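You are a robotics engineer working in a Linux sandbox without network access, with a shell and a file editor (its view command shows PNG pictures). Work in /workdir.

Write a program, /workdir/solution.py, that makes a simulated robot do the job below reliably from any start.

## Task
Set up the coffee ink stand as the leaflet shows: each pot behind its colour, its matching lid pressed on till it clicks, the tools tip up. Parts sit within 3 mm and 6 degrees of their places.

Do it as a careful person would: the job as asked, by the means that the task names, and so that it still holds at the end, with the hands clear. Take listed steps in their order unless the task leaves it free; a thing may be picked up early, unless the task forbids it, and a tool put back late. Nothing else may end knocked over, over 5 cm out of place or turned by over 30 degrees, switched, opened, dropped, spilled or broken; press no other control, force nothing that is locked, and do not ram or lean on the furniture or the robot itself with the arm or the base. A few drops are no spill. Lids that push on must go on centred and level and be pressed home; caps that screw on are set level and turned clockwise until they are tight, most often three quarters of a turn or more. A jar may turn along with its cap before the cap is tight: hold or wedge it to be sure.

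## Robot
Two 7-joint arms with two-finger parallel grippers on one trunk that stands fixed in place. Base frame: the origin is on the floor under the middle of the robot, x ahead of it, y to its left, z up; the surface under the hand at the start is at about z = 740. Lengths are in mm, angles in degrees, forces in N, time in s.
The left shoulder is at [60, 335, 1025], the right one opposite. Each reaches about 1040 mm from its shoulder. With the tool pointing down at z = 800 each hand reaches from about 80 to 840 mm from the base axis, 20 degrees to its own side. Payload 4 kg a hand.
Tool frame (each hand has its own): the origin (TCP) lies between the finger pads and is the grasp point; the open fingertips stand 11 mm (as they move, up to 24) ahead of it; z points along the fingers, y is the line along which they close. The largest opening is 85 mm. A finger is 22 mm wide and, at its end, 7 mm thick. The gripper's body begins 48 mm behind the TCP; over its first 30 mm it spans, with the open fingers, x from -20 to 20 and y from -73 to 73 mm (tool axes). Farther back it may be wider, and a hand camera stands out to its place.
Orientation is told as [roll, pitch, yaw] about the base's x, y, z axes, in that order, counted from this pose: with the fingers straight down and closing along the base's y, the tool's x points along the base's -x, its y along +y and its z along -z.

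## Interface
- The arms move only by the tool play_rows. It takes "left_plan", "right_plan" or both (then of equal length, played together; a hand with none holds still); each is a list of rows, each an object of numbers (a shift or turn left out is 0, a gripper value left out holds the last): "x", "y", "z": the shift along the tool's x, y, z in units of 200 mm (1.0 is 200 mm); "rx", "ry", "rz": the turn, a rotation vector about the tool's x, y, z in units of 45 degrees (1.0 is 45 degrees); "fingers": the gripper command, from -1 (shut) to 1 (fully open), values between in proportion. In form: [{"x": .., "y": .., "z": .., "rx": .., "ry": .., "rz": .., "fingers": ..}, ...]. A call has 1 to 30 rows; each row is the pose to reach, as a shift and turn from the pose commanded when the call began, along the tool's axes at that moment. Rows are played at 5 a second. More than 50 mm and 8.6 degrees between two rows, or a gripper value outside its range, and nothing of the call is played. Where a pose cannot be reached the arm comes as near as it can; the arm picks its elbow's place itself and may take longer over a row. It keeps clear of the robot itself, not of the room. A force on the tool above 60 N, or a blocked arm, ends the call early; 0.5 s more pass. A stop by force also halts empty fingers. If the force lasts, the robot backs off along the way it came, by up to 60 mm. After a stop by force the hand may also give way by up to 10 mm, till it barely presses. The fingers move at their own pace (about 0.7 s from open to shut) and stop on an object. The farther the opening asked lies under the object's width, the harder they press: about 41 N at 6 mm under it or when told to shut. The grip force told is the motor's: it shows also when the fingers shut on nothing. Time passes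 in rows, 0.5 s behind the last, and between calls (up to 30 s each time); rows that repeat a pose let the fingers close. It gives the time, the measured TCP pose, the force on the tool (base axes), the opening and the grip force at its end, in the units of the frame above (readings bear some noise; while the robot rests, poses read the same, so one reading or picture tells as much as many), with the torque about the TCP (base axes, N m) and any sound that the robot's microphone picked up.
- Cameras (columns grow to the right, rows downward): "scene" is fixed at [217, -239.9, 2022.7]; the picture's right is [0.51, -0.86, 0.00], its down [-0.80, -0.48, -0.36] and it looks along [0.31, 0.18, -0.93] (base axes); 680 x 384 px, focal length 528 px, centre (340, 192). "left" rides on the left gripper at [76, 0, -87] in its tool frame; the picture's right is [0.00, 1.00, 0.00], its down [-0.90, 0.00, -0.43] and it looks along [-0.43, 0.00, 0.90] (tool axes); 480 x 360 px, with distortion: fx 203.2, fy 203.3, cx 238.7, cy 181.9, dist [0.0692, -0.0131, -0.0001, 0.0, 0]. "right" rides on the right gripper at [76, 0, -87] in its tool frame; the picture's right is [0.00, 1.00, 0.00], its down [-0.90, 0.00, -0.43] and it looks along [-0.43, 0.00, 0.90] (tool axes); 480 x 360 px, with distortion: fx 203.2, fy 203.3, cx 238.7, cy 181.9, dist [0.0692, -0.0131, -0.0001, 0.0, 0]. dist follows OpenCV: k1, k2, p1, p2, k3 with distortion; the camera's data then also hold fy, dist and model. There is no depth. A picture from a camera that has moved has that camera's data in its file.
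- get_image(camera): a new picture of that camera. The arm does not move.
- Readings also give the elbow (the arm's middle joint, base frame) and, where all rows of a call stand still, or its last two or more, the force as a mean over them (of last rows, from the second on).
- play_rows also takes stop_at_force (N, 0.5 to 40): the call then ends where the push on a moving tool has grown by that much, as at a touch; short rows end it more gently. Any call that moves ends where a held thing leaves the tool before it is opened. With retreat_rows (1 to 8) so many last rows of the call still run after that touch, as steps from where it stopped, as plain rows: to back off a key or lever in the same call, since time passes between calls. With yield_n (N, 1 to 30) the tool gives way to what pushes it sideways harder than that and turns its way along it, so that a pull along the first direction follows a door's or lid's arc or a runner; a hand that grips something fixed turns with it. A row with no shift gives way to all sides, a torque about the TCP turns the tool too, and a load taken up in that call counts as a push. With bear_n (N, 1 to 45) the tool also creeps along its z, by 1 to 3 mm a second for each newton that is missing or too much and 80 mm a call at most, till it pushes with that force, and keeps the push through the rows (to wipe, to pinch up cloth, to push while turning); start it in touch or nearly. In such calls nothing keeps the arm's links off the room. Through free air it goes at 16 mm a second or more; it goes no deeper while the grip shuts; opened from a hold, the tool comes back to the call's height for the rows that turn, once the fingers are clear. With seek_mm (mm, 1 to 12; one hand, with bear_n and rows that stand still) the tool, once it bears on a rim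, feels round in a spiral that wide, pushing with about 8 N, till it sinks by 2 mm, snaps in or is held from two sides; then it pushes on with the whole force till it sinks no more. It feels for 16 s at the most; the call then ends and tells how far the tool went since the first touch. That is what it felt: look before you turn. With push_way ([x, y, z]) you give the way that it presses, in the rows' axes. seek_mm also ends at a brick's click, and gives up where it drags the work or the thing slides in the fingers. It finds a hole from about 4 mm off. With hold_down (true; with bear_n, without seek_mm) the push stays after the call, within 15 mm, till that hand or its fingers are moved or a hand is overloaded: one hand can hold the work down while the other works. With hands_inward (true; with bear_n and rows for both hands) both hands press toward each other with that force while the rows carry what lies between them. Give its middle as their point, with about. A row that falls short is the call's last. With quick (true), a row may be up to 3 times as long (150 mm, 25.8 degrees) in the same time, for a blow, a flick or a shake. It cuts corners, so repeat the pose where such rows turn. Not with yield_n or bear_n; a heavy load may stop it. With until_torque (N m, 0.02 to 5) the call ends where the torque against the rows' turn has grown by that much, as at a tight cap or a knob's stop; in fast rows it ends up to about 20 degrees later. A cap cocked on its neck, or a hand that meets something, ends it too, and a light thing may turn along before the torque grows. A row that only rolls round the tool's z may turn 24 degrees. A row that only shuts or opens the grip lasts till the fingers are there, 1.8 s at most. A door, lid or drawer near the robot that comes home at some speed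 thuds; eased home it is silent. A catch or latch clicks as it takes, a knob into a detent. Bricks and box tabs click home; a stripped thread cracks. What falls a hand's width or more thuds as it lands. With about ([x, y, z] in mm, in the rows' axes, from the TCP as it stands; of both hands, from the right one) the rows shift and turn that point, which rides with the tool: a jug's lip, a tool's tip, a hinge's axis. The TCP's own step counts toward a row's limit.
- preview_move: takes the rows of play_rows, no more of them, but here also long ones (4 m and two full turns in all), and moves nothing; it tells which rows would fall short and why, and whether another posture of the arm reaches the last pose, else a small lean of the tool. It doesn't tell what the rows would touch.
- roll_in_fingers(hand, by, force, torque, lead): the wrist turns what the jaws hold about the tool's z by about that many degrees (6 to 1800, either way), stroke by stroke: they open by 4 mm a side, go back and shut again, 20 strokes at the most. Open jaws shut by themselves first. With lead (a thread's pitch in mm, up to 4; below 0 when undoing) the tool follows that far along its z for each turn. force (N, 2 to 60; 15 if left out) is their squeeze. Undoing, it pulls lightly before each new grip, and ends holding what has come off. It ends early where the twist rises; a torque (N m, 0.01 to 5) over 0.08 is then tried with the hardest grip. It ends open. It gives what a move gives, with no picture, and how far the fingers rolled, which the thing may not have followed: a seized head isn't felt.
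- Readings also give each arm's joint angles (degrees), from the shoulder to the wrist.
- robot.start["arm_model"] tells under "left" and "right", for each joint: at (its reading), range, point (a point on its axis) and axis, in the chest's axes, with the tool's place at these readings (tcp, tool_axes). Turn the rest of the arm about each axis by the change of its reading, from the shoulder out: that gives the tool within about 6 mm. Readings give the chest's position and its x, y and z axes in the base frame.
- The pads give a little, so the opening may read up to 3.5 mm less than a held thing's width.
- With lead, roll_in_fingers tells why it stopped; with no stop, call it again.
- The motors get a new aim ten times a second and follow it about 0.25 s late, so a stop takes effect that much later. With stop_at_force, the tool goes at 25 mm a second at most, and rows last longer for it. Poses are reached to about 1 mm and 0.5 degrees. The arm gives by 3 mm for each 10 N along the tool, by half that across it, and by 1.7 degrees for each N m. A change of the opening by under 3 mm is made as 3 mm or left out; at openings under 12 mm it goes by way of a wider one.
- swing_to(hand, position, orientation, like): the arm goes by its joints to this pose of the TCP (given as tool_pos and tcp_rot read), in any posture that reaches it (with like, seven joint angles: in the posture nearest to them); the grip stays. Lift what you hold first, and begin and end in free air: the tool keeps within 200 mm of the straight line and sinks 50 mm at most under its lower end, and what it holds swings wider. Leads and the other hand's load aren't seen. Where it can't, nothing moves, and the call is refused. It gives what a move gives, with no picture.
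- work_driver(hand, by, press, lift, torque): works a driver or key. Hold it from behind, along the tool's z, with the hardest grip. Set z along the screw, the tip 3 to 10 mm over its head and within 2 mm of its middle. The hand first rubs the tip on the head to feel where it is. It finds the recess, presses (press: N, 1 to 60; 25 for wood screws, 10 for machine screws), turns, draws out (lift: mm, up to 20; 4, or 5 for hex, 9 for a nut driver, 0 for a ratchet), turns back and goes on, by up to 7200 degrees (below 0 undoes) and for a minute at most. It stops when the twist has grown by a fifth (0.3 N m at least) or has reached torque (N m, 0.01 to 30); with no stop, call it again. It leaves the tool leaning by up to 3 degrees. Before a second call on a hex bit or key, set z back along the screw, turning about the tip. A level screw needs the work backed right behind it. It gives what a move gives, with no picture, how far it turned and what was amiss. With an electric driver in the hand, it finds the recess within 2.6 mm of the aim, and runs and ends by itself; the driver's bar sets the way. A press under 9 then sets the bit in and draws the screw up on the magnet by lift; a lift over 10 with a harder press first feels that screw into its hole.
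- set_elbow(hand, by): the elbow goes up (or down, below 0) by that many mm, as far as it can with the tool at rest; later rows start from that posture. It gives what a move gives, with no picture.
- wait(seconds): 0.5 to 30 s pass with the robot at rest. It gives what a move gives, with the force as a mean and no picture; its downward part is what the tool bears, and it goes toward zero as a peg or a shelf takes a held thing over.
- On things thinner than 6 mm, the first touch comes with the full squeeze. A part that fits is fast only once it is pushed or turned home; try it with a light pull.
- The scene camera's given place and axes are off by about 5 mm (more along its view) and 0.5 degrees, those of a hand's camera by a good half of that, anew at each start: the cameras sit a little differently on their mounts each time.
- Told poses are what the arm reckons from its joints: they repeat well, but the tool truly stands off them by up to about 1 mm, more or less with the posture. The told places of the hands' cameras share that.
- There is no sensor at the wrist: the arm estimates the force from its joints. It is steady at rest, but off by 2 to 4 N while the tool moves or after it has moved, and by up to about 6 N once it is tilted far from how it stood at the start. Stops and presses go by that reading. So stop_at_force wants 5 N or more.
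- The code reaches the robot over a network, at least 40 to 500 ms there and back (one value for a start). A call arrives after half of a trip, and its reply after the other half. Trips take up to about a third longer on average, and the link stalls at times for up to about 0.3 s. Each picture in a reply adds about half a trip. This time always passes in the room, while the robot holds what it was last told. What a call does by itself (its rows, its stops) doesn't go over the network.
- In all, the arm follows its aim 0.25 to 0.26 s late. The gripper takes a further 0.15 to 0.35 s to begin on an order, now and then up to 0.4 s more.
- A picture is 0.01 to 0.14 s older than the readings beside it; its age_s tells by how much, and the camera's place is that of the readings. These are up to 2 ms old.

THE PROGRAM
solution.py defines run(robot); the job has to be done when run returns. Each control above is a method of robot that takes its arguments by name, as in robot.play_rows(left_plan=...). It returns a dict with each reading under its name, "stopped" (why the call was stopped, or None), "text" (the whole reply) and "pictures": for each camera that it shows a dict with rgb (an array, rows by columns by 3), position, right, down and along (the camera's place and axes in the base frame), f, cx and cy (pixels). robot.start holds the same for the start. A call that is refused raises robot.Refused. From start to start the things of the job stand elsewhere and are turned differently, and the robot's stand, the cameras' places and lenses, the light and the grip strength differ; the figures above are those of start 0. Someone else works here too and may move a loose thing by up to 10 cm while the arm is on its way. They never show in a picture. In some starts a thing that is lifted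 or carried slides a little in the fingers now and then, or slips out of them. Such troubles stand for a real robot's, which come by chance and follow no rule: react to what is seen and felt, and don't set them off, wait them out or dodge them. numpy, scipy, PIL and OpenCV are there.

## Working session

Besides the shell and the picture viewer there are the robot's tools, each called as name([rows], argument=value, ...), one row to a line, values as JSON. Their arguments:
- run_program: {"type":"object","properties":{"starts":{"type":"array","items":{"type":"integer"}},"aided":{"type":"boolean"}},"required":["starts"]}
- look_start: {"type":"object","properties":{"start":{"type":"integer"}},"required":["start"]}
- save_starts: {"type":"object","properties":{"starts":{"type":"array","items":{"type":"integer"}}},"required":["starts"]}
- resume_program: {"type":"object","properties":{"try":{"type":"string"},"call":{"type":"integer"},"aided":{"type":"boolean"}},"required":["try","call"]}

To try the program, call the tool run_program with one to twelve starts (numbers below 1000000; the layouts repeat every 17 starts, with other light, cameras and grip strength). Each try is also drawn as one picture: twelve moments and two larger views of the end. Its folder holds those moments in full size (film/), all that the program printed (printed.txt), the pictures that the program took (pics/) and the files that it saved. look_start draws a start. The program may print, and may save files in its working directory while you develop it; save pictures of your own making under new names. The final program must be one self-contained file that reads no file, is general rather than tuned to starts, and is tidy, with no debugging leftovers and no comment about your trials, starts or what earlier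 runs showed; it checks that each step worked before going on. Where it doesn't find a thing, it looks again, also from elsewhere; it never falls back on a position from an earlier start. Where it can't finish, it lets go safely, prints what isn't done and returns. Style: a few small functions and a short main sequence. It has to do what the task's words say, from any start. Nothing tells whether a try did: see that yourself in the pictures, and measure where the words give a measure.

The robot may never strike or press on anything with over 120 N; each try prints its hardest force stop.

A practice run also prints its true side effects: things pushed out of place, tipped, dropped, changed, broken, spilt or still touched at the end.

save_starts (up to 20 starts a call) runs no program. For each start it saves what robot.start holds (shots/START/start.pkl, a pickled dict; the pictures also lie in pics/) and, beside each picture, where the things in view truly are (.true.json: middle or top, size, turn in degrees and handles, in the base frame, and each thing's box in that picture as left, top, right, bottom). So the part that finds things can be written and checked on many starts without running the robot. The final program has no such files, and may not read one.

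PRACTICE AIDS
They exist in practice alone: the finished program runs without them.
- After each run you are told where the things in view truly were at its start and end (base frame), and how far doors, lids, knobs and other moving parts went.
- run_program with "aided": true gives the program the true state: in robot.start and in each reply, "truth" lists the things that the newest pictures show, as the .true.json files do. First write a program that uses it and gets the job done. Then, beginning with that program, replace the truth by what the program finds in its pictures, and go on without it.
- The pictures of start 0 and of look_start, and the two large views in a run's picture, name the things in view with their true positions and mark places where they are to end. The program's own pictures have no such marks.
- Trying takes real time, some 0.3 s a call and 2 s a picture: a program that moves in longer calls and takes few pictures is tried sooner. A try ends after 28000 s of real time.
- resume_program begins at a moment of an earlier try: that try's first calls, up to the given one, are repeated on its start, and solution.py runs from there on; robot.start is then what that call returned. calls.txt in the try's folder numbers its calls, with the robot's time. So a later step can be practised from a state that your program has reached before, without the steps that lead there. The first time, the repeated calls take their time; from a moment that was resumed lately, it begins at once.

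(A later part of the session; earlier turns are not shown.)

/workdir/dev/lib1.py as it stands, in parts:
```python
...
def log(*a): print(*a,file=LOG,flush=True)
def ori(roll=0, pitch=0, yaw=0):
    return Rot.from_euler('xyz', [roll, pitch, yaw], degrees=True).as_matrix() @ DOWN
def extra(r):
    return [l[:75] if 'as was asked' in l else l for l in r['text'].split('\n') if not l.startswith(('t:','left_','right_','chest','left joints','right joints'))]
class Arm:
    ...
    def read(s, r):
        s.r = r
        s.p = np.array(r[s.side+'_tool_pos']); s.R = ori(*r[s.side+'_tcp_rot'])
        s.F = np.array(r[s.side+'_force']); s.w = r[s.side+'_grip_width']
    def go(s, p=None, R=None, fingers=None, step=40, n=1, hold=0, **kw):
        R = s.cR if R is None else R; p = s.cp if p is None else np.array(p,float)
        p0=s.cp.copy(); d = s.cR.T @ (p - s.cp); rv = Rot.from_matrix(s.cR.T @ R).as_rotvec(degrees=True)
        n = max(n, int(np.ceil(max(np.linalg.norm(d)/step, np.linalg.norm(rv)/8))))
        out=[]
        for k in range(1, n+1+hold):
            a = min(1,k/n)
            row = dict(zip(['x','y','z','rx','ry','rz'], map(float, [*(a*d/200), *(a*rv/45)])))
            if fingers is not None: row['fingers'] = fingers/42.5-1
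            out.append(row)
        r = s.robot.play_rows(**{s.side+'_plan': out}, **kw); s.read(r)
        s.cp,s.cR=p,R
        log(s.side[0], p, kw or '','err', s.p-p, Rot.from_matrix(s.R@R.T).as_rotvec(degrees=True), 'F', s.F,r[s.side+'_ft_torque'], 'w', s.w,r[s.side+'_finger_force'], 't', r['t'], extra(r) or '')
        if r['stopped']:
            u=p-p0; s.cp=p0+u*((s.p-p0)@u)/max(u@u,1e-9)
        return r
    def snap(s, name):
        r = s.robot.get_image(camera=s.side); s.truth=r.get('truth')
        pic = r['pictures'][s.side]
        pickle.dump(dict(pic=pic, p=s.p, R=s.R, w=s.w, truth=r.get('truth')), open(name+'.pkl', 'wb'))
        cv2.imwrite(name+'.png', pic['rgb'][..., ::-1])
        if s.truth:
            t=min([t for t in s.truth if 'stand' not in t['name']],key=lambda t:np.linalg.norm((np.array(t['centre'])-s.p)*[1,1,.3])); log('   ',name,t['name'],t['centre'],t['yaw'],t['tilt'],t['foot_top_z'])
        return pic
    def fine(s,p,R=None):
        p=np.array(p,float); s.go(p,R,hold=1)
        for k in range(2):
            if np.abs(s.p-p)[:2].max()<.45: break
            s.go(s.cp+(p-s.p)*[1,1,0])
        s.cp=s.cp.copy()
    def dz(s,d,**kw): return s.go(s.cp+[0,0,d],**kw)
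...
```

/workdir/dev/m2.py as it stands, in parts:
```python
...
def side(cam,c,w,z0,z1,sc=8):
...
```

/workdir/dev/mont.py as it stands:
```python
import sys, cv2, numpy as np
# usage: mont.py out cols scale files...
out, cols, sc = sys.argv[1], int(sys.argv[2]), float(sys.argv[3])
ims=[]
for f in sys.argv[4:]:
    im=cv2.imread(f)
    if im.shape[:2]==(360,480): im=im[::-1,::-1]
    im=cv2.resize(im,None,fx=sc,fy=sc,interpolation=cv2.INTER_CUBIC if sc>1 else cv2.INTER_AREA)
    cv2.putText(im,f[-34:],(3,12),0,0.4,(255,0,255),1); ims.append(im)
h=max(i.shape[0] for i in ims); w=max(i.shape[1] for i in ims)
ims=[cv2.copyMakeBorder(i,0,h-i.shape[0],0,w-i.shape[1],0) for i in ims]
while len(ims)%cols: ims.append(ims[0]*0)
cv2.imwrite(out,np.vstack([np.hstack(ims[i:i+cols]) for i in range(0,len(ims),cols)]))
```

```bash
cd /workdir; cat runs/006_start3/log.txt | sed 's/  */ /g; s/\] \[-\?[0-9.]*, [-0-9., ]*\] w/] w/'
```

```text
r [ 450. -480. 1000.] err [ 0.3 0.2 -0.3] [ 0.1 -0. -0.3] F [-0.9 0.8 0.6] w 85.2 0.1 t 2.4 
l [691.62 30. 861.25] err [ 0.18 -0.3 0.45] [-0.18 0.3 0.22] F [1.9 0.5 0.4] w 40.8 0.0 t 4.7 
 post0a rail post [695.0, 30.0, 784.0] -90.0 0 [751.0, 817.0]
l [691.62 30. 797.25] err [-0.62 -0.3 -0.25] [-0.18 0.3 0.12] F [ 0.4 0. -0.5] w 40.8 0.0 t 6.6 
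l [692.24 30.3 797.25] err [ 0.16 -0.3 0.15] [-0.18 0.3 0.22] F [ 0.2 -0.4 -0.7] w 40.8 0.1 t 7.6 
l [691.46 30.3 797.25] err [ 0.04 0.3 -0.05] [-0.18 0.2 0.22] F [ 0.3 -0.4 -0.7] w 40.8 0.0 t 8.6 
 post0b rail post [695.0, 30.0, 784.0] -90.0 0 [751.0, 817.0]
l [691.46 30.3 797.25] err [ 0.14 0. -0.35] [0.18 0. 0.18] F [ 0.2 -0.5 -0.9] w 16.1 37.5 t 10.7 
 post0c rail post [695.0, 31.0, 784.0] -90.0 0 [751.0, 817.0]
l [691.46 30.3 817.25] err [ 0.24 -0.6 0.15] [0.18 0. 0.18] F [-0.7 -0.1 -1.4] w 16.1 37.4 t 12.2 
l [691.46 30.3 877.25] err [-0.06 -0.3 0.45] [0.18 0. 0.18] F [-0.3 0.6 -1.4] w 16.1 37.5 t 13.4 
l [595.62 -58. 877.25] err [ 0.58 0.8 -0.15] [0.09 0. 0.14] F [ 1.2 -0.9 -2.1] w 16.1 37.6 t 15.0 
l [595.62 -58. 821.25] err [ 0.08 -0.5 0.05] [-0. 0.1 0.1] F [-0.1 -1.1 -1.3] w 16.1 37.5 t 16.3 
l [595.54 -57.5 821.25] err [ 0.26 -1. -0.05] [-0. 0.1 0.1] F [-0.2 -1.1 -1.4] w 16.1 38.4 t 17.4 
l [595.36 -57. 821.25] err [ 0.34 0.2 -0.25] [-0. 0.1 0.1] F [-0.2 -1.3 -1.2] w 16.1 38.1 t 18.3 
 post0d rail post [599.0, -57.0, 808.0] -90.0 0 [775.0, 841.0]
l [595.36 -57. 803.25] {'stop_at_force': 8} err [ 0.44 -0.5 1.65] [ 0. -0. 0.1] F [-0.9 0.4 1.4] w 16.1 37.2 t 20.5 
 post0e rail post [599.0, -57.0, 792.0] -90.0 0 [759.0, 825.0]
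l [595.36 -57. 803.25] err [ 0.14 0. -0.55] [ 0. -0. 0.1] F [-0.4 0.5 -0.7] w 34.8 0.0 t 22.5 
l [595.36 -57. 863.25] err [-0.26 0.1 -0.25] [-0. 0.1 0.1] F [ 1.4 -0.1 -0.7] w 34.8 0.1 t 23.7 
 post0f rail post [599.0, -57.0, 792.0] -90.0 0 [759.0, 825.0]
l [691.62 -30. 861.25] err [ 0.28 -0.1 0.25] [-0. 0.1 0.1] F [ 0.5 0. -0.5] w 39.6 0.2 t 25.7 
 post1a rail post [695.0, -30.0, 784.0] -90.0 0 [751.0, 817.0]
l [691.62 -30. 797.25] err [-0.42 -0.2 0.25] [0. 0. 0.] F [1.6 0.1 0.4] w 39.6 0.1 t 27.6 
 post1b rail post [695.0, -30.0, 784.0] -90.0 0 [751.0, 817.0]
l [691.62 -30. 797.25] err [-0.32 -0.1 0.35] [ 0. -0. 0.1] F [1.6 0. 0.4] w 16.1 37.4 t 29.6 
 post1c rail post [695.0, -30.0, 784.0] -90.0 0 [751.0, 817.0]
l [691.62 -30. 817.25] err [ 0.08 0.6 -0.25] [-0. 0.1 0.1] F [ 0.3 -1.4 -1.3] w 16.1 37.4 t 31.1 
l [691.62 -30. 877.25] err [-0.32 -0.1 -0.05] [-0. 0.1 0.1] F [ 1.4 -0.1 -0.4] w 16.1 37.7 t 32.4 
l [ 595.62 -242. 877.25] err [ 0.28 0.2 -0.25] [0.18 0. 0.18] F [ 0.6 0.7 -0.9] w 16.1 37.8 t 34.3 
l [ 595.62 -242. 821.25] err [0.68 0. 0.25] [ 0. -0. 0.1] F [ 0.7 0.2 -2.3] w 16.1 37.7 t 35.8 
l [ 594.94 -242. 821.25] err [ 0.36 -0.7 0.55] [-0. 0.1 0.1] F [ 0.8 0.3 -2.3] w 16.1 37.2 t 36.8 
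l [ 595.26 -241.3 821.25] err [ 1.04 -0.6 0.05] [ 0. -0. 0.1] F [ 0.6 0.3 -2.3] w 16.1 38.0 t 37.8 
 post1d rail post [600.0, -242.0, 808.0] -90.0 0 [775.0, 841.0]
l [ 595.26 -241.3 803.25] {'stop_at_force': 8} err [ 0.64 -0.4 2.25] [-0.09 -0. 0.06] F [0.4 0.3 1.9] w 16.1 37.8 t 40.0 
 post1e rail post [599.0, -242.0, 792.0] -90.0 0 [759.0, 825.0]
l [ 595.26 -241.3 803.25] err [ 0.34 -0.4 -0.05] [-0.09 -0. 0.06] F [-0.6 0.3 -0.9] w 34.8 0.1 t 42.0 
l [ 595.26 -241.3 863.25] err [ 0.14 -0.3 -0.05] [-0.09 0.1 -0.04] F [-0.5 -0.1 -0.3] w 34.8 0.0 t 43.3 
 post1f rail post [599.0, -242.0, 792.0] -90.0 0 [759.0, 825.0]
l [620. 0. 900.] err [0.3 0.3 0.4] [0.1 0. 0.1] F [-0.9 0.1 -2.3] w 49.6 0.0 t 47.1 
l [760. 11.75 820.35] err [-0.2 -0.55 -0.05] [-0.1 0.17 -0. ] F [-0.7 -1.1 -1.9] w 49.6 0.0 t 49.0 
 raila tool rail [760.0, 0.0, 762.0] -90.0 0 [757.0, 767.0]
l [760. 11.75 777.35] err [ 0. -0.35 0.25] [-0.1 0.09 0.05] F [ 0.2 0.6 -1.6] w 49.6 0.1 t 50.8 
 railb tool rail [760.0, 0.0, 762.0] -90.0 0 [757.0, 767.0]
l [760. 11.75 777.35] err [ 0. -0.45 0.45] [0. 0. 0.1] F [ 0.2 0.7 -1.6] w 28.1 37.6 t 53.1 
 railc tool rail [760.0, 0.0, 762.0] -90.0 0 [757.0, 767.0]
l [760. 11.75 867.35] err [ 0.1 -0.45 -0.25] [-0. 0.09 0.05] F [-1.2 -0.8 -2.8] w 28.1 38.3 t 55.4 
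 raild tool rail [760.0, 0.0, 852.0] -90.0 0 [846.0, 857.0]
l [ 599. -138.25 867.35] err [0.3 0.25 0.05] [-0. 0.09 0.05] F [-0.5 -0.6 -1.5] w 28.1 38.0 t 58.1 
l [ 599. -138.25 851.35] err [ 0.6 -0.65 0.35] [0. 0. 0.1] F [-1.5 -0.8 -1.4] w 28.1 37.2 t 59.3 
l [ 598.4 -137.6 851.35] err [ 0. -0.2 -0.05] [-0. 0.09 0.05] F [-1.4 -1.4 -1.7] w 28.1 37.7 t 60.2 
l [ 599. -138.05 851.35] err [ 0.5 -0.25 0.25] [-0. 0.09 0.05] F [-1.6 -1.5 -1.4] w 28.1 38.1 t 61.2 
 raile tool rail [600.0, -149.0, 836.0] -90.0 0 [830.0, 841.0]
r [ 480. -210. 850.] err [ 0. -15.1 8.3] [-0.58 2.76 -1.15] F [-1.7 -1.3 0.1] w 85.2 0.1 t 66.3 ['right hand out of reach, approached as far as the arm can: row 8 (row 8: joint 4 at its end (1 is at the shoulder); short by 17.0 mm and 3.0 degrees)']
 railR rail post [599.0, -242.0, 792.0] -90.0 0 [759.0, 825.0]
l [ 599. -138.05 831.35] {'stop_at_force': 8} err [ 0.6 -0.35 2.45] [-0. 0.09 0.05] F [-0.1 0.3 1.5] w 28.1 37.6 t 68.5 
 railf tool rail [600.0, -149.0, 818.0] -90.0 0 [813.0, 823.0]
 railR2 rail post [599.0, -242.0, 792.0] -90.0 0 [759.0, 825.0]
l [ 599. -138.05 831.35] err [ 1. -0.35 0.45] [-0. 0.09 0.05] F [ 0.9 -1.1 -1.5] w 45.1 0.0 t 70.7 
l [ 599. -138.05 891.35] err [0.7 0.25 0.45] [0. 0. 0.1] F [ 0.2 -1.3 -1.6] w 45.1 0.1 t 72.0 
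 railg tool rail [600.0, -149.0, 818.0] -90.0 0 [813.0, 823.0]
l [560. -20. 930.] err [ 0.3 -0.4 0.2] [-0.3 -0.1 0.1] F [-0.3 -0.8 0.2] w 40.4 0.1 t 74.1 
r [420. -50. 990.] err [ 59.5 -170.7 -127.9] [-3.39 22.65 18.66] F [-1.4 -1.1 -0.8] w 85.2 0.1 t 75.0 ['right hand out of reach, approached as far as the arm can: row 1 (row 1: joint 4 at its end (1 is at the shoulder); short by 32.0 mm and 4.0 degrees)']
 hand1 rail post [599.0, -242.0, 792.0] -90.0 0 [759.0, 825.0]
l [560. -20. 930.] err [ 0.3 -1.1 0.5] [-0.1 0. 0. ] F [-2.8 -1.2 -1.1] w 40.4 0.1 t 79.0 
 hand2 rail post [599.0, -242.0, 792.0] -90.0 0 [759.0, 825.0]
l [560. -20. 930.] err [ 0.8 0.1 -0.2] [-0. -0.2 -0.1] F [-0.8 -2.8 0.7] w 40.4 0.0 t 82.6 
r [ 450. -350. 1000.] err [ 155. -145.4 -142.8] [-2.93 22.42 18.65] F [-0.7 0.7 0.7] w 85.2 0.1 t 85.1 
l [480. 150. 950.] err [ 0. 0.1 -0.6] [ 0. -0.2 0. ] F [-0.9 -1.6 -1.1] w 40.4 0.0 t 88.3 
r [ 640.76 -340. 960.24] err [ 112.64 -100.2 -188.44] [-3.59 22.41 17.96] F [-15.9 -4.2 32.9] w 44.4 10.9 t 90.1 
r [ 640.76 -340. 880.24] err [ 115.64 -99.9 -113.24] [-4.51 19.1 17.79] F [-1.9 0.5 2.5] w 43.6 0.4 t 91.3 ['stops so far: 1, the hardest at 86 N', 'stopped in row 2 (right hand): the force on the tool passed its limit at 86 N (the readings are from after the stop); the commanded pose is now the measured one']
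 forka inking fork [695.0, -340.0, 825.0] -90.0 0 [749.0, 901.0]
r [ 690.76 -340. 870.24] err [124.84 -77.8 -40.64] [-4.19 19.15 18.02] F [-1.7 0.9 0.5] w 40.4 0.1 t 93.7 ['right hand out of reach, approached as far as the arm can: row 3 (row 3: joint 7 at its end (1 is at the shoulder); short by 27.0 mm and 0.0 degrees)', 'stops so far: 1, the hardest at 86 N']
r [ 565.91 -262.2 870.24] err [ 113.39 -117.8 -1.04] [-4.2 18.84 17.87] F [-1.4 -0.7 -0.1] w 40.4 0.1 t 95.4 ['stops so far: 1, the hardest at 86 N']
r [ 577.37 -222.2 870.24] err [ 99.63 -116.8 -4.94] [-4.3 18.93 17.81] F [-1.3 -1. 0.6] w 40.4 0.0 t 96.6 ['stops so far: 1, the hardest at 86 N']
 forkb inking fork [695.0, -337.0, 825.0] -90.0 3 [749.0, 902.0]
r [ 577.37 -222.2 870.24] err [ 97.83 -117. -6.14] [-4.37 19.33 17.8 ] F [-2.6 0.7 1.1] w 0.0 26.1 t 99.0 ['stops so far: 1, the hardest at 86 N', 'stopped in row 1 (right hand): the held thing left the tool; the commanded pose is now the measured one']
 forkc inking fork [697.0, -337.0, 825.0] -90.0 3 [749.0, 902.0]
r [ 577.37 -222.2 920.24] err [ 107.23 -112. -16.24] [-4.2 20.88 17.97] F [-16.8 -0.8 -6.4] w 0.0 26.5 t 101.0 ['stops so far: 1, the hardest at 86 N']
r [ 577.37 -222.2 960.24] err [ 126.53 -105.9 -11.04] [-4.27 19.24 17.86] F [-2.1 0.3 0.4] w 0.0 26.3 t 102.2 ['stops so far: 1, the hardest at 86 N']
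 forkd inking fork [708.0, -336.0, 825.0] -89.0 3 [749.0, 902.0]
r [ 594.76 -222.2 960.24] err [ 124.94 -100.5 -17.74] [-4.29 19.34 17.86] F [-0.6 0.1 0.7] w 0.0 26.3 t 103.6 ['stops so far: 1, the hardest at 86 N']
r [ 594.76 -102. 960.24] err [ 86.94 -106.7 -19.84] [-4.53 19.19 17.79] F [-1.3 0.6 0.6] w 0.0 25.8 t 105.1 ['stops so far: 1, the hardest at 86 N']
r [ 594.76 -102. 950.24] err [ 83.94 -108.3 -19.24] [-4.35 19.23 17.8 ] F [-1.4 1.6 0.9] w 0.0 26.0 t 106.3 ['stops so far: 1, the hardest at 86 N']
r [510.81 6.3 950.24] err [ 58.19 -137.3 7.06] [-4.5 19.1 17.69] F [-0.7 1. -0.1] w 0.0 25.4 t 107.9 ['stops so far: 1, the hardest at 86 N']
r [536.57 35.3 950.24] err [ 47.23 -132.3 -2.64] [-4.45 19.31 17.75] F [-1.2 0.4 0.6] w 0.0 25.9 t 108.9 ['stops so far: 1, the hardest at 86 N']
 forke rail post [607.0, -59.0, 792.0] -89.0 0 [759.0, 825.0]
r [536.57 35.3 905.24] {'stop_at_force': 6} err [ 33.33 -137.4 -0.14] [-4.35 19.23 17.8 ] F [-2. 0.5 1.1] w 0.0 25.9 t 111.9 ['stops so far: 1, the hardest at 86 N']
 forkf rail post [607.0, -59.0, 792.0] -89.0 0 [759.0, 825.0]
r [536.57 35.3 870.24] {'stop_at_force': 6} err [ 21.63 -141.2 1.56] [-4.35 19.23 17.8 ] F [-1.6 0.3 1.4] w 0.0 25.5 t 114.6 ['stops so far: 1, the hardest at 86 N']
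 forkg tool rail [610.0, -151.0, 818.0] -89.0 0 [813.0, 823.0]
r [536.57 35.3 870.24] err [ 21.93 -141.3 1.86] [-4.43 19.21 17.75] F [-1.5 0.3 1.3] w 40.0 0.0 t 116.5 ['stops so far: 1, the hardest at 86 N']
 forkh tool rail [610.0, -151.0, 818.0] -89.0 0 [813.0, 823.0]
r [486.57 35.3 920.24] err [ 42.93 -150.1 16.16] [-4.34 19.13 17.81] F [-0.6 1. -0.4] w 40.0 0.0 t 118.2 ['stops so far: 1, the hardest at 86 N']
 forki tool rail [610.0, -151.0, 818.0] -89.0 0 [813.0, 823.0]
r [486.57 35.3 960.24] err [ 55.53 -145.3 13.66] [-4.37 19.33 17.8 ] F [-0.3 0.7 0.6] w 40.0 0.1 t 119.5 ['stops so far: 1, the hardest at 86 N']
r [ 640.76 -270. 944.24] err [130.44 -87. -30.74] [-4.14 19.36 18.08] F [-1.3 -0.2 0.9] w 40.0 0.1 t 122.1 ['stops so far: 1, the hardest at 86 N']
r [ 640.76 -270. 864.24] err [112.54 -94.6 -6.64] [-2.66 19.69 16.81] F [17.7 3. 23. ] w 40.0 1.3 t 123.3 ['stops so far: 1, the hardest at 86 N']
 brusha inking fork [707.0, -337.0, 825.0] -89.0 2 [749.0, 901.0]
r [ 690.76 -270. 854.24] err [ 96.84 -83.7 -42.44] [-4.29 19.34 17.86] F [-1. 0.2 1.5] w 40.0 0.0 t 125.1 ['stops so far: 1, the hardest at 86 N']
r [ 593.91 -186.3 854.24] err [ 86.79 -127.3 -12.94] [-3.27 20.12 17.75] F [ 15.4 -12.7 -1.9] w 39.1 0.0 t 126.7 ['stops so far: 1, the hardest at 86 N']
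r [ 603.97 -142.7 854.24] err [ 69.43 -131.8 -13.34] [-2.2 19.48 18.66] F [ 4.1 -22. 3.5] w 39.6 0.0 t 127.8 ['stops so far: 1, the hardest at 86 N']
 brushb inking fork [623.0, -294.0, 825.0] -95.0 3 [749.0, 902.0]
r [ 603.97 -142.7 854.24] err [ 67.53 -125.8 -2.04] [-1.45 19. 19.04] F [ -1.9 -15.3 18.9] w 0.0 30.5 t 129.9 ['stops so far: 1, the hardest at 86 N']
 brushc inking fork [623.0, -294.0, 825.0] -95.0 3 [749.0, 902.0]
r [ 603.97 -142.7 904.24] err [ 81.33 -109.1 -18.74] [-4.39 19.32 17.9 ] F [-0.4 -0.3 -0.2] w 0.0 30.7 t 131.9 ['stops so far: 1, the hardest at 86 N']
r [ 603.97 -142.7 944.24] err [ 93.73 -104.6 -21.24] [-4.47 19.31 17.84] F [-0.5 0.8 -0.4] w 0.0 30.7 t 133.6 ['stops so far: 1, the hardest at 86 N']
 brushd wash brush [630.0, -228.0, 828.0] -99.0 0 [749.0, 907.0]
r [ 594.76 -142.7 944.24] err [ 95.04 -107. -18.44] [-4.47 19.31 17.84] F [-0.3 0. -0.2] w 0.0 30.3 t 135.8 ['stops so far: 1, the hardest at 86 N']
r [ 594.76 -150. 944.24] err [ 97.04 -105.8 -17.84] [-4.39 19.32 17.9 ] F [-1.5 1.3 1. ] w 0.0 30.0 t 136.9 ['stops so far: 1, the hardest at 86 N']
r [ 594.76 -150. 934.24] err [ 93.84 -107.4 -17.04] [-4.47 19.31 17.84] F [-1.4 1.6 1. ] w 0.0 31.0 t 138.1 ['stops so far: 1, the hardest at 86 N']
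r [500.91 -42.6 934.24] err [ 69.99 -139.8 12.26] [-4.6 19.08 17.73] F [-0.3 -0.3 0.4] w 0.0 30.4 t 139.7 ['stops so far: 1, the hardest at 86 N']
r [524.77 -10.2 934.24] err [ 57.93 -134.6 3.26] [-4.47 19.41 17.74] F [-1.4 0.1 1.1] w 0.0 30.4 t 140.8 ['stops so far: 1, the hardest at 86 N']
 brushe dip pen [636.0, -167.0, 826.0] -97.0 0 [749.0, 903.0]
r [524.77 -10.2 889.24] {'stop_at_force': 6} err [ 43.23 -140.3 6.16] [-4.47 19.31 17.84] F [-0.3 0.1 1.1] w 0.0 29.6 t 143.8 ['stops so far: 1, the hardest at 86 N']
 brushf rail post [538.0, -191.0, 792.0] -95.0 0 [759.0, 825.0]
r [524.77 -10.2 854.24] {'stop_at_force': 6} err [ 32.73 -144.8 8.16] [-4.45 19.31 17.75] F [-1.1 1.3 0.1] w 0.0 30.6 t 146.4 ['stops so far: 1, the hardest at 86 N']
 brushg rail post [538.0, -191.0, 792.0] -95.0 0 [759.0, 825.0]
r [524.77 -10.2 854.24] err [ 32.73 -144.8 8.06] [-4.47 19.31 17.84] F [-0.9 1.2 0.1] w 40.0 0.0 t 148.5 ['stops so far: 1, the hardest at 86 N']
 brushh rail post [538.0, -191.0, 792.0] -95.0 0 [759.0, 825.0]
r [474.77 -10.2 904.24] err [ 53.33 -152.7 22.06] [-4.45 19.21 17.85] F [-0.8 0.4 -0.5] w 40.0 0.0 t 150.0 ['stops so far: 1, the hardest at 86 N']
 brushi rail post [538.0, -191.0, 792.0] -95.0 0 [759.0, 825.0]
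r [474.77 -10.2 944.24] err [ 65.83 -148. 20.66] [-4.49 19.41 17.84] F [-1.6 0.8 0.5] w 40.0 0.0 t 151.4 ['stops so far: 1, the hardest at 86 N']
r [ 640.76 -210. 949.24] err [112.64 -89.5 -32.34] [-4.28 19.55 18.11] F [-0.2 1.4 0.4] w 40.0 0.1 t 153.7 ['stops so far: 1, the hardest at 86 N']
r [ 640.76 -210. 869.24] err [ 88.04 -99.5 -26.84] [-4.43 19.11 17.85] F [-1.2 0.4 2.1] w 40.0 0.0 t 154.8 ['stops so far: 1, the hardest at 86 N']
 pena inking fork [623.0, -294.0, 825.0] -95.0 3 [749.0, 902.0]
r [ 690.76 -210. 859.24] err [ 79.54 -86.5 -44.24] [-4.39 19.32 17.9 ] F [-0.5 0.7 -0.1] w 40.0 0.1 t 156.7 ['stops so far: 1, the hardest at 86 N']
r [ 611.21 -123.5 859.24] err [ 62.99 -124. -23.24] [-3.99 18.18 20.05] F [ 6.5 -14.1 -6.4] w 40.0 0.1 t 158.1 ['stops so far: 1, the hardest at 86 N']
r [627.77 -86. 859.24] err [ 44.03 -157.8 -27.74] [-4.87 20.48 23.39] F [ 2.9 -4.9 1.2] w 40.0 0.1 t 159.8 ['stops so far: 2, the hardest at 86 N', 'stopped in row 2 (right hand): the arm was blocked (hand on something outside); the commanded pose is now the measured one']
 penb wash brush [584.0, -199.0, 828.0] -104.0 3 [749.0, 907.0]
r [ 576.65 -201.79 859.24] err [ 95.65 -44.41 -28.14] [-5.72 20.7 22.06] F [ 1.2 -6.4 0. ] w 0.0 30.3 t 161.7 ['stops so far: 2, the hardest at 86 N']
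 penc wash brush [584.0, -199.0, 828.0] -104.0 3 [749.0, 907.0]
r [ 576.65 -201.79 909.24] err [110.55 -31.31 -32.44] [-5.88 20.77 20.85] F [-1.5 1.6 0.4] w 0.0 30.0 t 163.8 ['stops so far: 2, the hardest at 86 N']
r [ 576.65 -201.79 949.24] err [123.55 -25.01 -34.04] [-5.9 20.87 20.85] F [-1.9 1.4 1.2] w 0.0 30.3 t 164.8 ['stops so far: 2, the hardest at 86 N']
 pend wash brush [584.0, -199.0, 828.0] -104.0 3 [749.0, 907.0]
r [ 594.76 -201.79 949.24] err [121.54 -19.31 -42.04] [-5.82 20.89 20.9 ] F [-2.5 0.9 0.6] w 0.0 30.6 t 166.2 ['stops so far: 2, the hardest at 86 N']
r [ 594.76 -198. 949.24] err [119.94 -20.2 -41.44] [-5.88 20.77 20.85] F [-1.5 0.3 0.7] w 0.0 30.4 t 167.1 ['stops so far: 2, the hardest at 86 N']
r [ 594.76 -198. 939.24] err [116.64 -21.9 -40.84] [-5.88 20.77 20.85] F [-1.5 0.7 1.3] w 0.0 30.2 t 168.3 ['stops so far: 2, the hardest at 86 N']
r [ 478.11 -176.1 939.24] err [123.59 -61.2 0.86] [-5.86 20.67 20.85] F [-0.1 0.9 -0.1] w 0.0 30.7 t 169.8 ['stops so far: 2, the hardest at 86 N']
r [ 471.17 -136.8 939.24] err [110.53 -66.3 2.26] [-5.96 20.75 20.79] F [-1.4 0.4 1.2] w 0.0 30.2 t 170.9 ['stops so far: 2, the hardest at 86 N']
 pene wash brush [584.0, -199.0, 828.0] -104.0 3 [749.0, 907.0]
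r [ 471.17 -136.8 894.24] {'stop_at_force': 6} err [102.93 -69.6 27.86] [-5.82 20.48 20.85] F [-1.5 0.5 1.4] w 0.0 30.8 t 173.4 ['stops so far: 2, the hardest at 86 N', 'stopped in row 7 (right hand): the force on the tool changed by as much as ']
 penf wash brush [583.0, -199.0, 828.0] -106.0 3 [749.0, 907.0]
r [ 471.17 -136.8 887.1 ] {'stop_at_force': 6} err [103.03 -69.5 35.2 ] [-5.82 20.48 20.85] F [-0.9 0.2 1.7] w 0.0 30.1 t 175.1 ['stops so far: 2, the hardest at 86 N', 'stopped in row 3 (right hand): the force on the tool changed by as much as ']
 peng wash brush [583.0, -199.0, 828.0] -106.0 3 [749.0, 907.0]
r [ 471.17 -136.8 922.3 ] err [103.63 -69.7 -0.1 ] [-5.88 20.77 20.85] F [-0.7 0.8 0.2] w 40.0 0.6 t 177.2 ['stops so far: 2, the hardest at 86 N']
 penh wash brush [583.0, -198.0, 828.0] -109.0 4 [749.0, 907.0]
r [ 421.17 -136.8 972.3 ] err [126.13 -78.4 15.2 ] [-5.76 20.69 20.81] F [-1. 0.7 0.1] w 40.0 0.1 t 178.8 ['stops so far: 2, the hardest at 86 N']
 peni wash brush [583.0, -198.0, 828.0] -109.0 4 [749.0, 907.0]
r [ 421.17 -136.8 1012.3 ] err [140.33 -71.7 12.2 ] [-5.8 20.89 20.8 ] F [-0.7 0.4 -0.2] w 40.0 0.0 t 180.2 ['stops so far: 2, the hardest at 86 N']
```

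```bash
cd /workdir; grep -n -B2 -A3 " 6[01].[0-9] s" runs/006_start3/calls.txt; python3 - <<'EOF'
s=open('dev/lib1.py').read()
s=s.replace("        if r['stopped']:\n","        if 'out of reach' in r['text'] or (r['stopped'] and 'as was asked' not in r['stopped']): raise RuntimeError('bad move')\n        if r['stopped']:\n")
s=s.replace("log(s.side[0], p, kw or '','err', s.p-p, Rot.from_matrix(s.R@R.T).as_rotvec(degrees=True), 'F', s.F,r[s.side+'_ft_torque'],","if kw or extra(r) or fingers==0: log(s.side[0], p.round(1), kw or '','err', (s.p-p).round(1), 'F', s.F,")
open('dev/lib1.py','w').write(s)
EOF
cat dev/lib1.py > solution.py; cat >> solution.py <<'EOF'
def run(robot):
    L, R = Arm(robot,'left'), Arm(robot,'right')
    bx,by=565,-150
    L.dz(-20,step=4,stop_at_force=8); L.go(fingers=45); L.dz(60)
    L.go([600,by+130,930],ori(0,0,0),fingers=40); R.go([600,by-200,1030],ori(0,0,0))
    R.go([600,by-200,1030],ori(0,0,-135)); R.go(R=ori(0,0,90)); R.go([600,by-70,1030],ori(0,-64.5,90)); R.snap('hand1'); L.go(R=ori(0,0,-45));R.snap('hand3');L.go(R=ori(0,0,90));R.snap('hand2')
    L.go([480,by+350,950],ori(0,0,0))
    R.go([600,by-200,1030],ori(0,0,90)); R.go(R=ori(0,0,-135)); R.go(R=ori())
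    for n,y0,y,z in (('fork',-190,48,866),('brush',-120,0,855),('pen',-60,-48,855)):
        p=np.array([695,by+y0]); O=ori(0,-30,0); off=-O[:,2]*6
        g=np.array([p[0],p[1],z])+off
        R.go(g+[-50,0,90],O,fingers=40)
        R.go(g+[-40,0,30],O,fingers=40); R.snap(n+'a')
        R.fine(g); R.snap(n+'b'); R.go(fingers=0); R.snap(n+'c'); R.dz(50,step=15); R.dz(40); R.snap(n+'d')
        g=np.array([bx+34,by+y,z+823-749])+off
        R.go([g[0]+40,R.cp[1],R.cp[2]]); R.go([g[0]+40,g[1],R.cp[2]]); R.go(g+[0,0,14]); R.fine(g+[0,0,4]); R.snap(n+'e')
        R.dz(-45,step=5,stop_at_force=6); R.snap(n+'f')
        R.dz(-35,step=5,stop_at_force=6); R.snap(n+'g')
        R.go(fingers=35); R.snap(n+'h'); R.go(R.cp-O[:,2]*70); R.snap(n+'i'); R.dz(40)
EOF
```

```text
49-49 58.1 s play_rows
50-50 59.3 s play_rows
51:51 60.2 s play_rows
52:52 61.2 s play_rows
53:53 61.5 s get_image
54-54 66.3 s play_rows
55-55 66.6 s get_image
56-56 68.5 s play_rows
```

```bash
cd /workdir; sed -i "s/L.go(R=ori(0,0,-45));R.snap('hand3');//" solution.py
```

```text
(no output)
```

resume_program(try="runs/006_start3", call=52, aided=true)

```text
start 3: the program ran to its end; ended at 197 s after 97 calls; force stops 0; side effects: none; picture: runs/007_start3/film.png
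truly, at the start (base frame, mm): pale coffee ink pot middle [615.0, 120.0, 768.0], turned -90.0 degrees; light coffee ink pot middle [516.0, 54.0, 768.0], turned 113.0 degrees; strong coffee ink pot middle [535.0, 120.0, 768.0], turned -90.0 degrees; dark coffee ink pot middle [610.0, 54.0, 768.0], turned -118.0 degrees; rail post middle [695.0, 30.0, 784.0], turned -90.0 degrees; rail post middle [695.0, -30.0, 784.0], turned -90.0 degrees; tool rail middle [760.0, 0.0, 762.0], turned -90.0 degrees; inking fork middle [695.0, -340.0, 825.0], turned -90.0 degrees; wash brush middle [695.0, -270.0, 828.0], turned -90.0 degrees; dip pen middle [695.0, -210.0, 826.0], turned -90.0 degrees; pot lid middle [535.0, -420.0, 755.0], turned -90.0 degrees; pot lid middle [615.0, -420.0, 755.0], turned -90.0 degrees; pot lid middle [615.0, -340.0, 755.0], turned -90.0 degrees; pot lid middle [535.0, -340.0, 755.0], turned -90.0 degrees; ink stand base middle [565.0, -150.0, 760.0], turned -90.0 degrees; ink stand project board middle [635.0, -150.0, 764.0], turned -90.0 degrees
truly, at the end (base frame, mm): pale coffee ink pot middle [615.0, 120.0, 768.0], turned -90.0 degrees; light coffee ink pot middle [516.0, 54.0, 768.0], turned 113.0 degrees; strong coffee ink pot middle [535.0, 120.0, 768.0], turned -90.0 degrees; dark coffee ink pot middle [610.0, 54.0, 768.0], turned -118.0 degrees; rail post middle [599.0, -57.0, 792.0], turned -90.0 degrees; rail post middle [599.0, -241.0, 792.0], turned -91.0 degrees; tool rail middle [599.0, -149.0, 818.0], turned -90.0 degrees; inking fork middle [592.0, -101.0, 833.0], turned -90.0 degrees; wash brush middle [598.0, -150.0, 836.0], turned -91.0 degrees; dip pen middle [599.0, -197.0, 834.0], turned -90.0 degrees; pot lid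 middle [535.0, -420.0, 755.0], turned -90.0 degrees; pot lid middle [615.0, -420.0, 755.0], turned -90.0 degrees; pot lid middle [615.0, -340.0, 755.0], turned -90.0 degrees; pot lid middle [535.0, -340.0, 755.0], turned -90.0 degrees; ink stand base middle [565.0, -150.0, 760.0], turned -90.0 degrees; ink stand project board middle [635.0, -150.0, 764.0], turned -90.0 degrees
```

```bash
cd /workdir; cat runs/007*/log.txt | sed 's/  */ /g'
```

```text
l [ 599.8 -138.3 831.4] {'stop_at_force': 8} err [-0.2 0.1 2.2] F [-1.9 -0.3 1.6] w 28.1 37.7 t 63.2 
 hand1 rail post [599.0, -242.0, 792.0] -90.0 0 [759.0, 825.0]
 hand2 rail post [599.0, -242.0, 792.0] -90.0 0 [759.0, 825.0]
 forka inking fork [695.0, -340.0, 825.0] -90.0 0 [749.0, 901.0]
 forkb inking fork [695.0, -340.0, 825.0] -90.0 0 [749.0, 901.0]
r [ 693.3 -339.7 871.2] err [-0.9 -0.6 0.2] F [-1.4 1.4 0.2] w 22.1 38.0 t 110.3 
 forkc inking fork [695.0, -339.0, 825.0] -90.0 1 [749.0, 901.0]
 forkd inking fork [695.0, -338.0, 914.0] -90.0 1 [838.0, 991.0]
 forke inking fork [598.0, -100.0, 902.0] -90.0 1 [826.0, 978.0]
r [ 597.8 -101.9 904.2] {'stop_at_force': 6} err [-2. 0.1 -0.2] F [-1. 0.1 1.5] w 22.1 37.8 t 126.6 
 forkf inking fork [598.0, -100.0, 858.0] -90.0 1 [781.0, 934.0]
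r [ 597.8 -101.9 869.2] {'stop_at_force': 6} err [-1.3 0.3 10.2] F [-1. 0.6 1. ] w 22.1 37.7 t 129.4 ['stopped in row 7 (right hand): the force on the tool changed by as much as ']
 forkg inking fork [598.0, -100.0, 833.0] -90.0 1 [757.0, 909.0]
 forkh inking fork [593.0, -102.0, 833.0] -90.0 4 [757.0, 909.0]
 forki inking fork [593.0, -102.0, 833.0] -90.0 4 [757.0, 909.0]
 brusha wash brush [695.0, -270.0, 828.0] -90.0 0 [749.0, 907.0]
 brushb wash brush [695.0, -270.0, 828.0] -90.0 0 [749.0, 907.0]
r [ 693.4 -269.4 860.2] err [-0.8 -0.8 0.5] F [-1.6 0.1 0.9] w 8.8 37.4 t 144.6 
 brushc wash brush [695.0, -268.0, 828.0] -90.0 1 [749.0, 907.0]
 brushd wash brush [694.0, -267.0, 917.0] -90.0 1 [838.0, 997.0]
 brushe wash brush [598.0, -149.0, 905.0] -90.0 1 [826.0, 984.0]
r [ 597.5 -149.4 893.2] {'stop_at_force': 6} err [-1.5 -0.3 -0.7] F [-1.6 0.8 1.7] w 8.8 38.2 t 158.9 
 brushf wash brush [598.0, -148.0, 860.0] -90.0 1 [781.0, 939.0]
r [ 597.5 -149.4 858.2] {'stop_at_force': 6} err [-0.5 -0.1 19.2] F [-1.5 1.2 0.7] w 8.8 37.8 t 161.2 ['stopped in row 6 (right hand): the force on the tool changed by as much as ']
 brushg wash brush [599.0, -148.0, 845.0] -90.0 1 [766.0, 924.0]
 brushh wash brush [598.0, -144.0, 836.0] -90.0 5 [757.0, 915.0]
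 brushi wash brush [599.0, -150.0, 836.0] -91.0 0 [757.0, 915.0]
 pena dip pen [695.0, -210.0, 826.0] -90.0 0 [749.0, 903.0]
 penb dip pen [695.0, -210.0, 826.0] -90.0 0 [749.0, 903.0]
r [ 693.7 -209.6 860.2] err [-1.1 -0.3 0.6] F [-1.5 -0.4 0.4] w 10.8 38.1 t 175.8 
 penc dip pen [695.0, -208.0, 826.0] -90.0 1 [749.0, 903.0]
 pend dip pen [695.0, -208.0, 915.0] -90.0 1 [838.0, 992.0]
 pene dip pen [599.0, -197.0, 903.0] -90.0 1 [826.0, 980.0]
r [ 598.1 -198. 893.2] {'stop_at_force': 6} err [-1.5 -0.2 -1. ] F [-0.3 0.7 1. ] w 10.8 37.8 t 189.0 
 penf dip pen [599.0, -197.0, 857.0] -90.0 1 [780.0, 934.0]
r [ 598.1 -198. 858.2] {'stop_at_force': 6} err [-1.7 -0.3 10.4] F [-2.2 0.8 0.4] w 10.8 37.9 t 191.6 ['stopped in row 7 (right hand): the force on the tool changed by as much as ']
 peng dip pen [599.0, -197.0, 834.0] -90.0 1 [757.0, 911.0]
 penh dip pen [599.0, -197.0, 834.0] -90.0 0 [757.0, 911.0]
 peni dip pen [599.0, -197.0, 834.0] -90.0 0 [757.0, 911.0]
```

```bash
cd /workdir; D=runs/007_start3; E=runs/006_start3; python3 dev/mont.py v/a.png 4 1 $D/{hand1,hand2,forka,forkc,forke,forkg,forkh,forki,brusha,brushe,brushg,brushh}.png $E/{post0b,post0d,raila,raile}.png
```

```text
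(no output)
```

View /workdir/v/a.png

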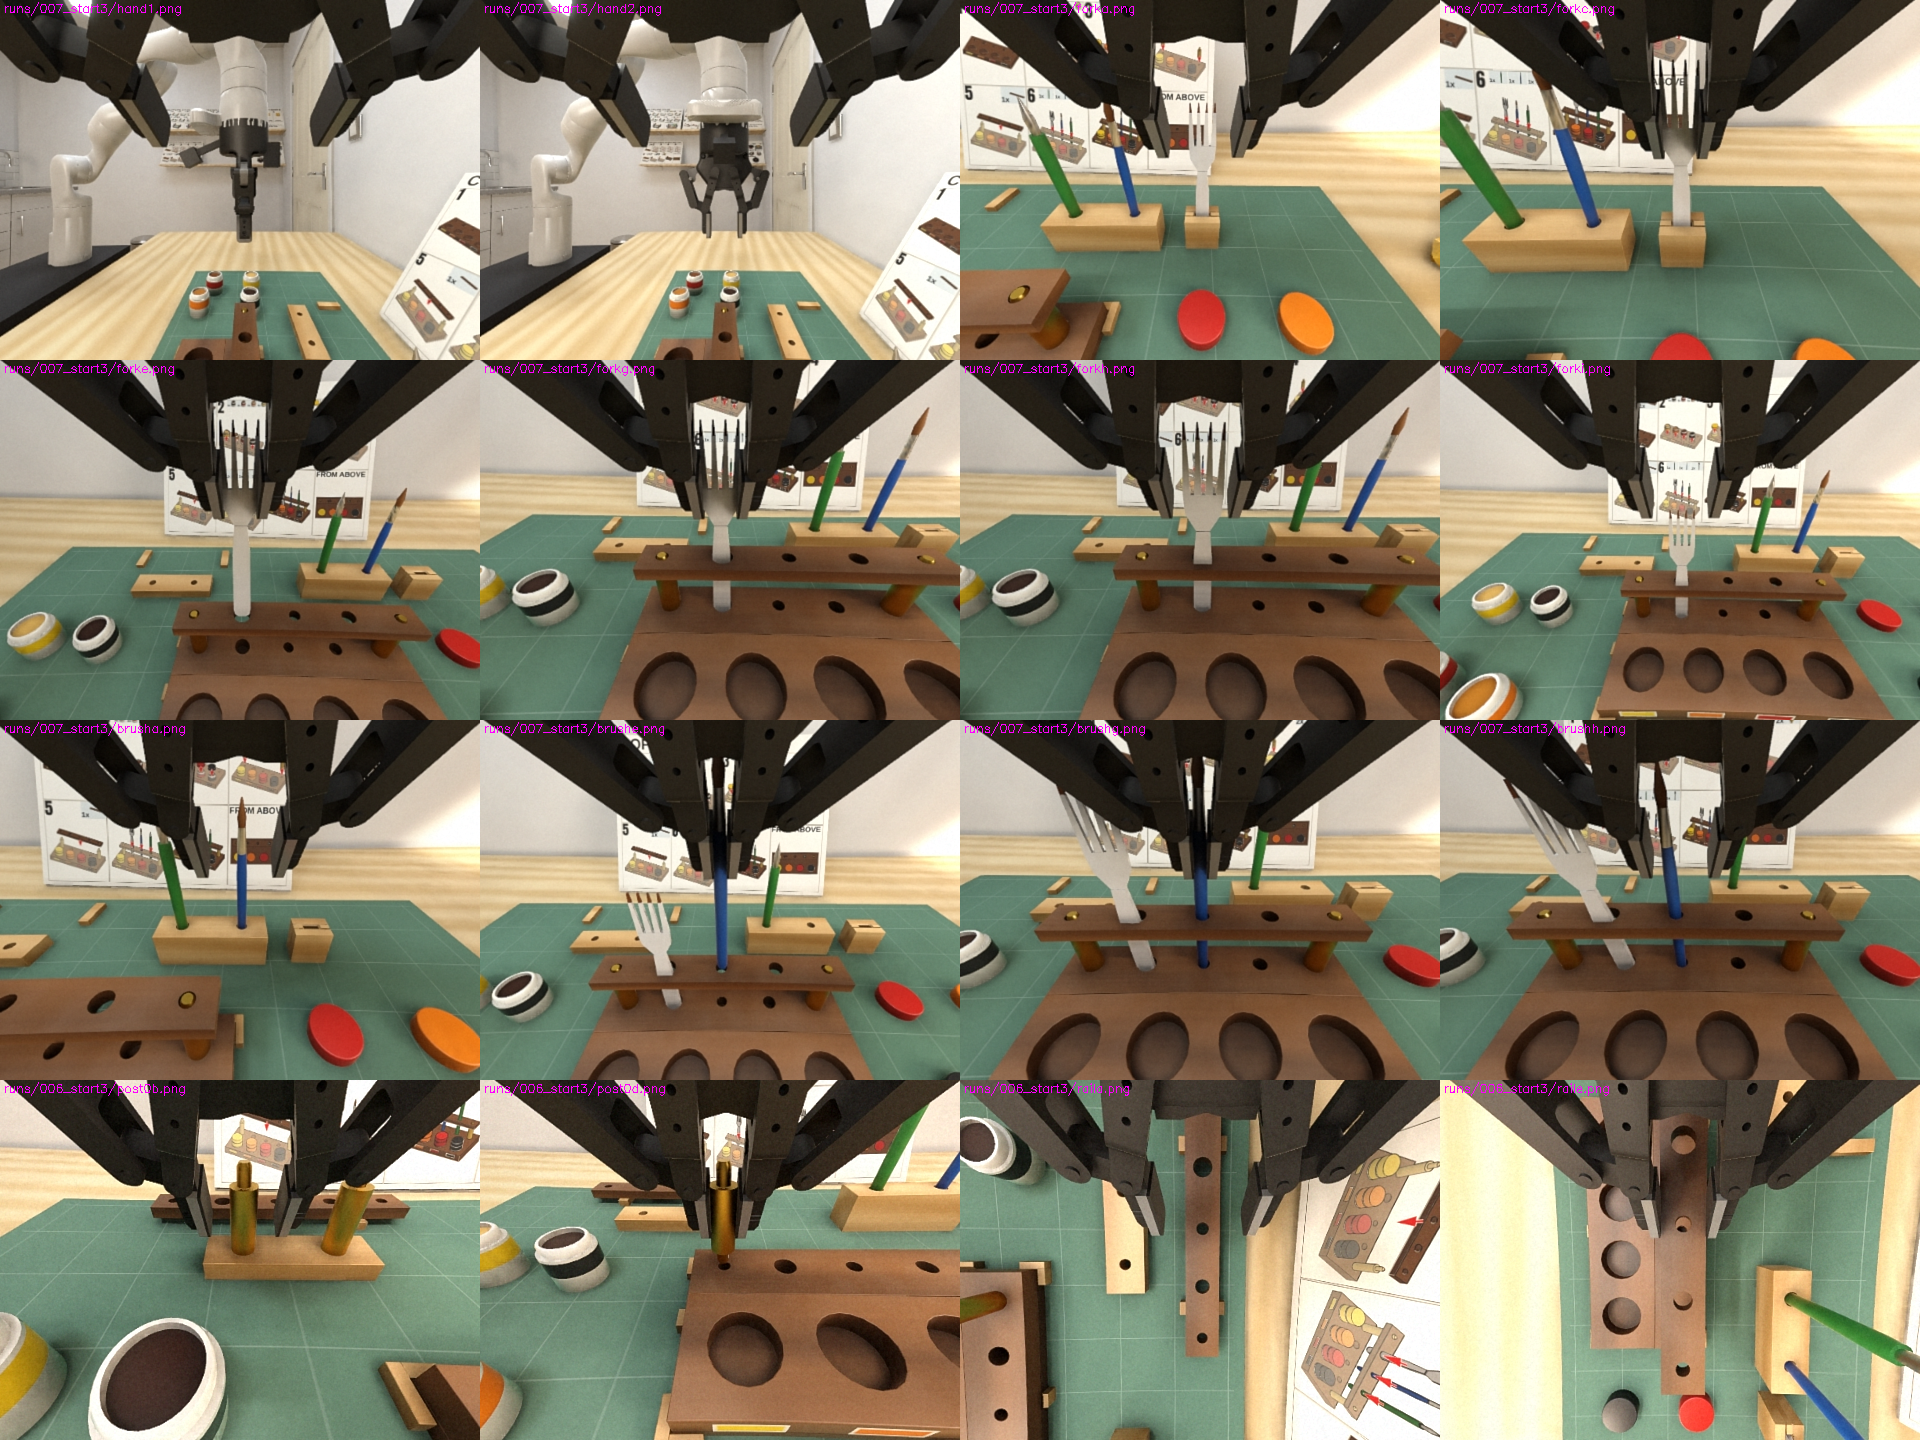

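```bash
cd /workdir; tail -2 runs/007*/calls.txt; cat dev/lib1.py > solution.py; cat >> solution.py <<'EOF'
def run(robot):
    L, R = Arm(robot,'left'), Arm(robot,'right')
    bx,by=565,-150
    def tr(tag):
        t=[t for t in R.r['truth'] if 'fork' in t['name']]
        log(tag,[(x['centre'],x['yaw'],x['tilt'],x['foot_top_z']) for x in t],R.p,R.r['right_tcp_rot'],R.w)
    g=np.array([bx+34,by+48,0.])
    R.go([560,by,980],ori(0,0,0),fingers=45)
    R.go(g+[0,0,970],ori(0,0,-90)); R.go(g+[0,30,915]); R.snap('s0')
    R.go(g+[0,0,915])
    for k,(tilt,lift) in enumerate([(0,0),(0,3),(0.7,3),(1.4,3),(-0.7,3),(-1.4,3),(0,3)]):
        O=Rot.from_euler('y',tilt,degrees=True).as_matrix()@ori(0,0,-90)
        R.fine(g+[0,0,757]-O[:,2]*128,O)
        R.go(fingers=12);R.go(fingers=0); tr(f'{tilt} {lift} grip')
        if k==0: R.snap('s1')
        if lift: R.dz(lift); tr(' up'); R.dz(-lift); tr(' down')
        R.go(fingers=14); tr(' open')
        R.go(fingers=40,hold=5); tr(' wide')
    R.go(g+[0,30,915]); R.snap('s2');R.go(g+[0,0,970]); 
    O=ori(0,-30,0); R.go(g+[-50,0,970],O)
    q=g+[0,0,874]-O[:,2]*6
    R.go(q-O[:,2]*60); R.snap('s3')
    for k in range(4):
        R.fine(q); R.go(fingers=27); R.go(fingers=0); tr('edge grip'); R.dz(6); tr(' up')
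        if k<2: R.dz(-6)
        else: R.dz(-12,step=3,stop_at_force=6)
        tr(' down'); R.go(fingers=30,hold=5); tr(' open')
EOF
```

```text
148 195.4 s get_image
149 196.5 s play_rows
```

resume_program(try="runs/007_start3", call=149, aided=true)

```text
start 3: the program ran to its end; ended at 332 s after 98 calls; force stops 0; side effects: none; picture: runs/008_start3/film.png
truly, at the start (base frame, mm): pale coffee ink pot middle [615.0, 120.0, 768.0], turned -90.0 degrees; light coffee ink pot middle [516.0, 54.0, 768.0], turned 113.0 degrees; strong coffee ink pot middle [535.0, 120.0, 768.0], turned -90.0 degrees; dark coffee ink pot middle [610.0, 54.0, 768.0], turned -118.0 degrees; rail post middle [695.0, 30.0, 784.0], turned -90.0 degrees; rail post middle [695.0, -30.0, 784.0], turned -90.0 degrees; tool rail middle [760.0, 0.0, 762.0], turned -90.0 degrees; inking fork middle [695.0, -340.0, 825.0], turned -90.0 degrees; wash brush middle [695.0, -270.0, 828.0], turned -90.0 degrees; dip pen middle [695.0, -210.0, 826.0], turned -90.0 degrees; pot lid middle [535.0, -420.0, 755.0], turned -90.0 degrees; pot lid middle [615.0, -420.0, 755.0], turned -90.0 degrees; pot lid middle [615.0, -340.0, 755.0], turned -90.0 degrees; pot lid middle [535.0, -340.0, 755.0], turned -90.0 degrees; ink stand base middle [565.0, -150.0, 760.0], turned -90.0 degrees; ink stand project board middle [635.0, -150.0, 764.0], turned -90.0 degrees
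truly, at the end (base frame, mm): pale coffee ink pot middle [615.0, 120.0, 768.0], turned -90.0 degrees; light coffee ink pot middle [516.0, 54.0, 768.0], turned 113.0 degrees; strong coffee ink pot middle [535.0, 120.0, 768.0], turned -90.0 degrees; dark coffee ink pot middle [610.0, 54.0, 768.0], turned -118.0 degrees; rail post middle [599.0, -58.0, 792.0], turned -90.0 degrees; rail post middle [599.0, -241.0, 792.0], turned -91.0 degrees; tool rail middle [600.0, -149.0, 818.0], turned -90.0 degrees; inking fork middle [607.0, -101.0, 832.0], turned -90.0 degrees; wash brush middle [599.0, -150.0, 836.0], turned -91.0 degrees; dip pen middle [599.0, -197.0, 834.0], turned -90.0 degrees; pot lid middle [535.0, -420.0, 755.0], turned -90.0 degrees; pot lid middle [615.0, -420.0, 755.0], turned -90.0 degrees; pot lid middle [615.0, -340.0, 755.0], turned -90.0 degrees; pot lid middle [535.0, -340.0, 755.0], turned -90.0 degrees; ink stand base middle [565.0, -150.0, 760.0], turned -90.0 degrees; ink stand project board middle [635.0, -150.0, 764.0], turned -90.0 degrees
```

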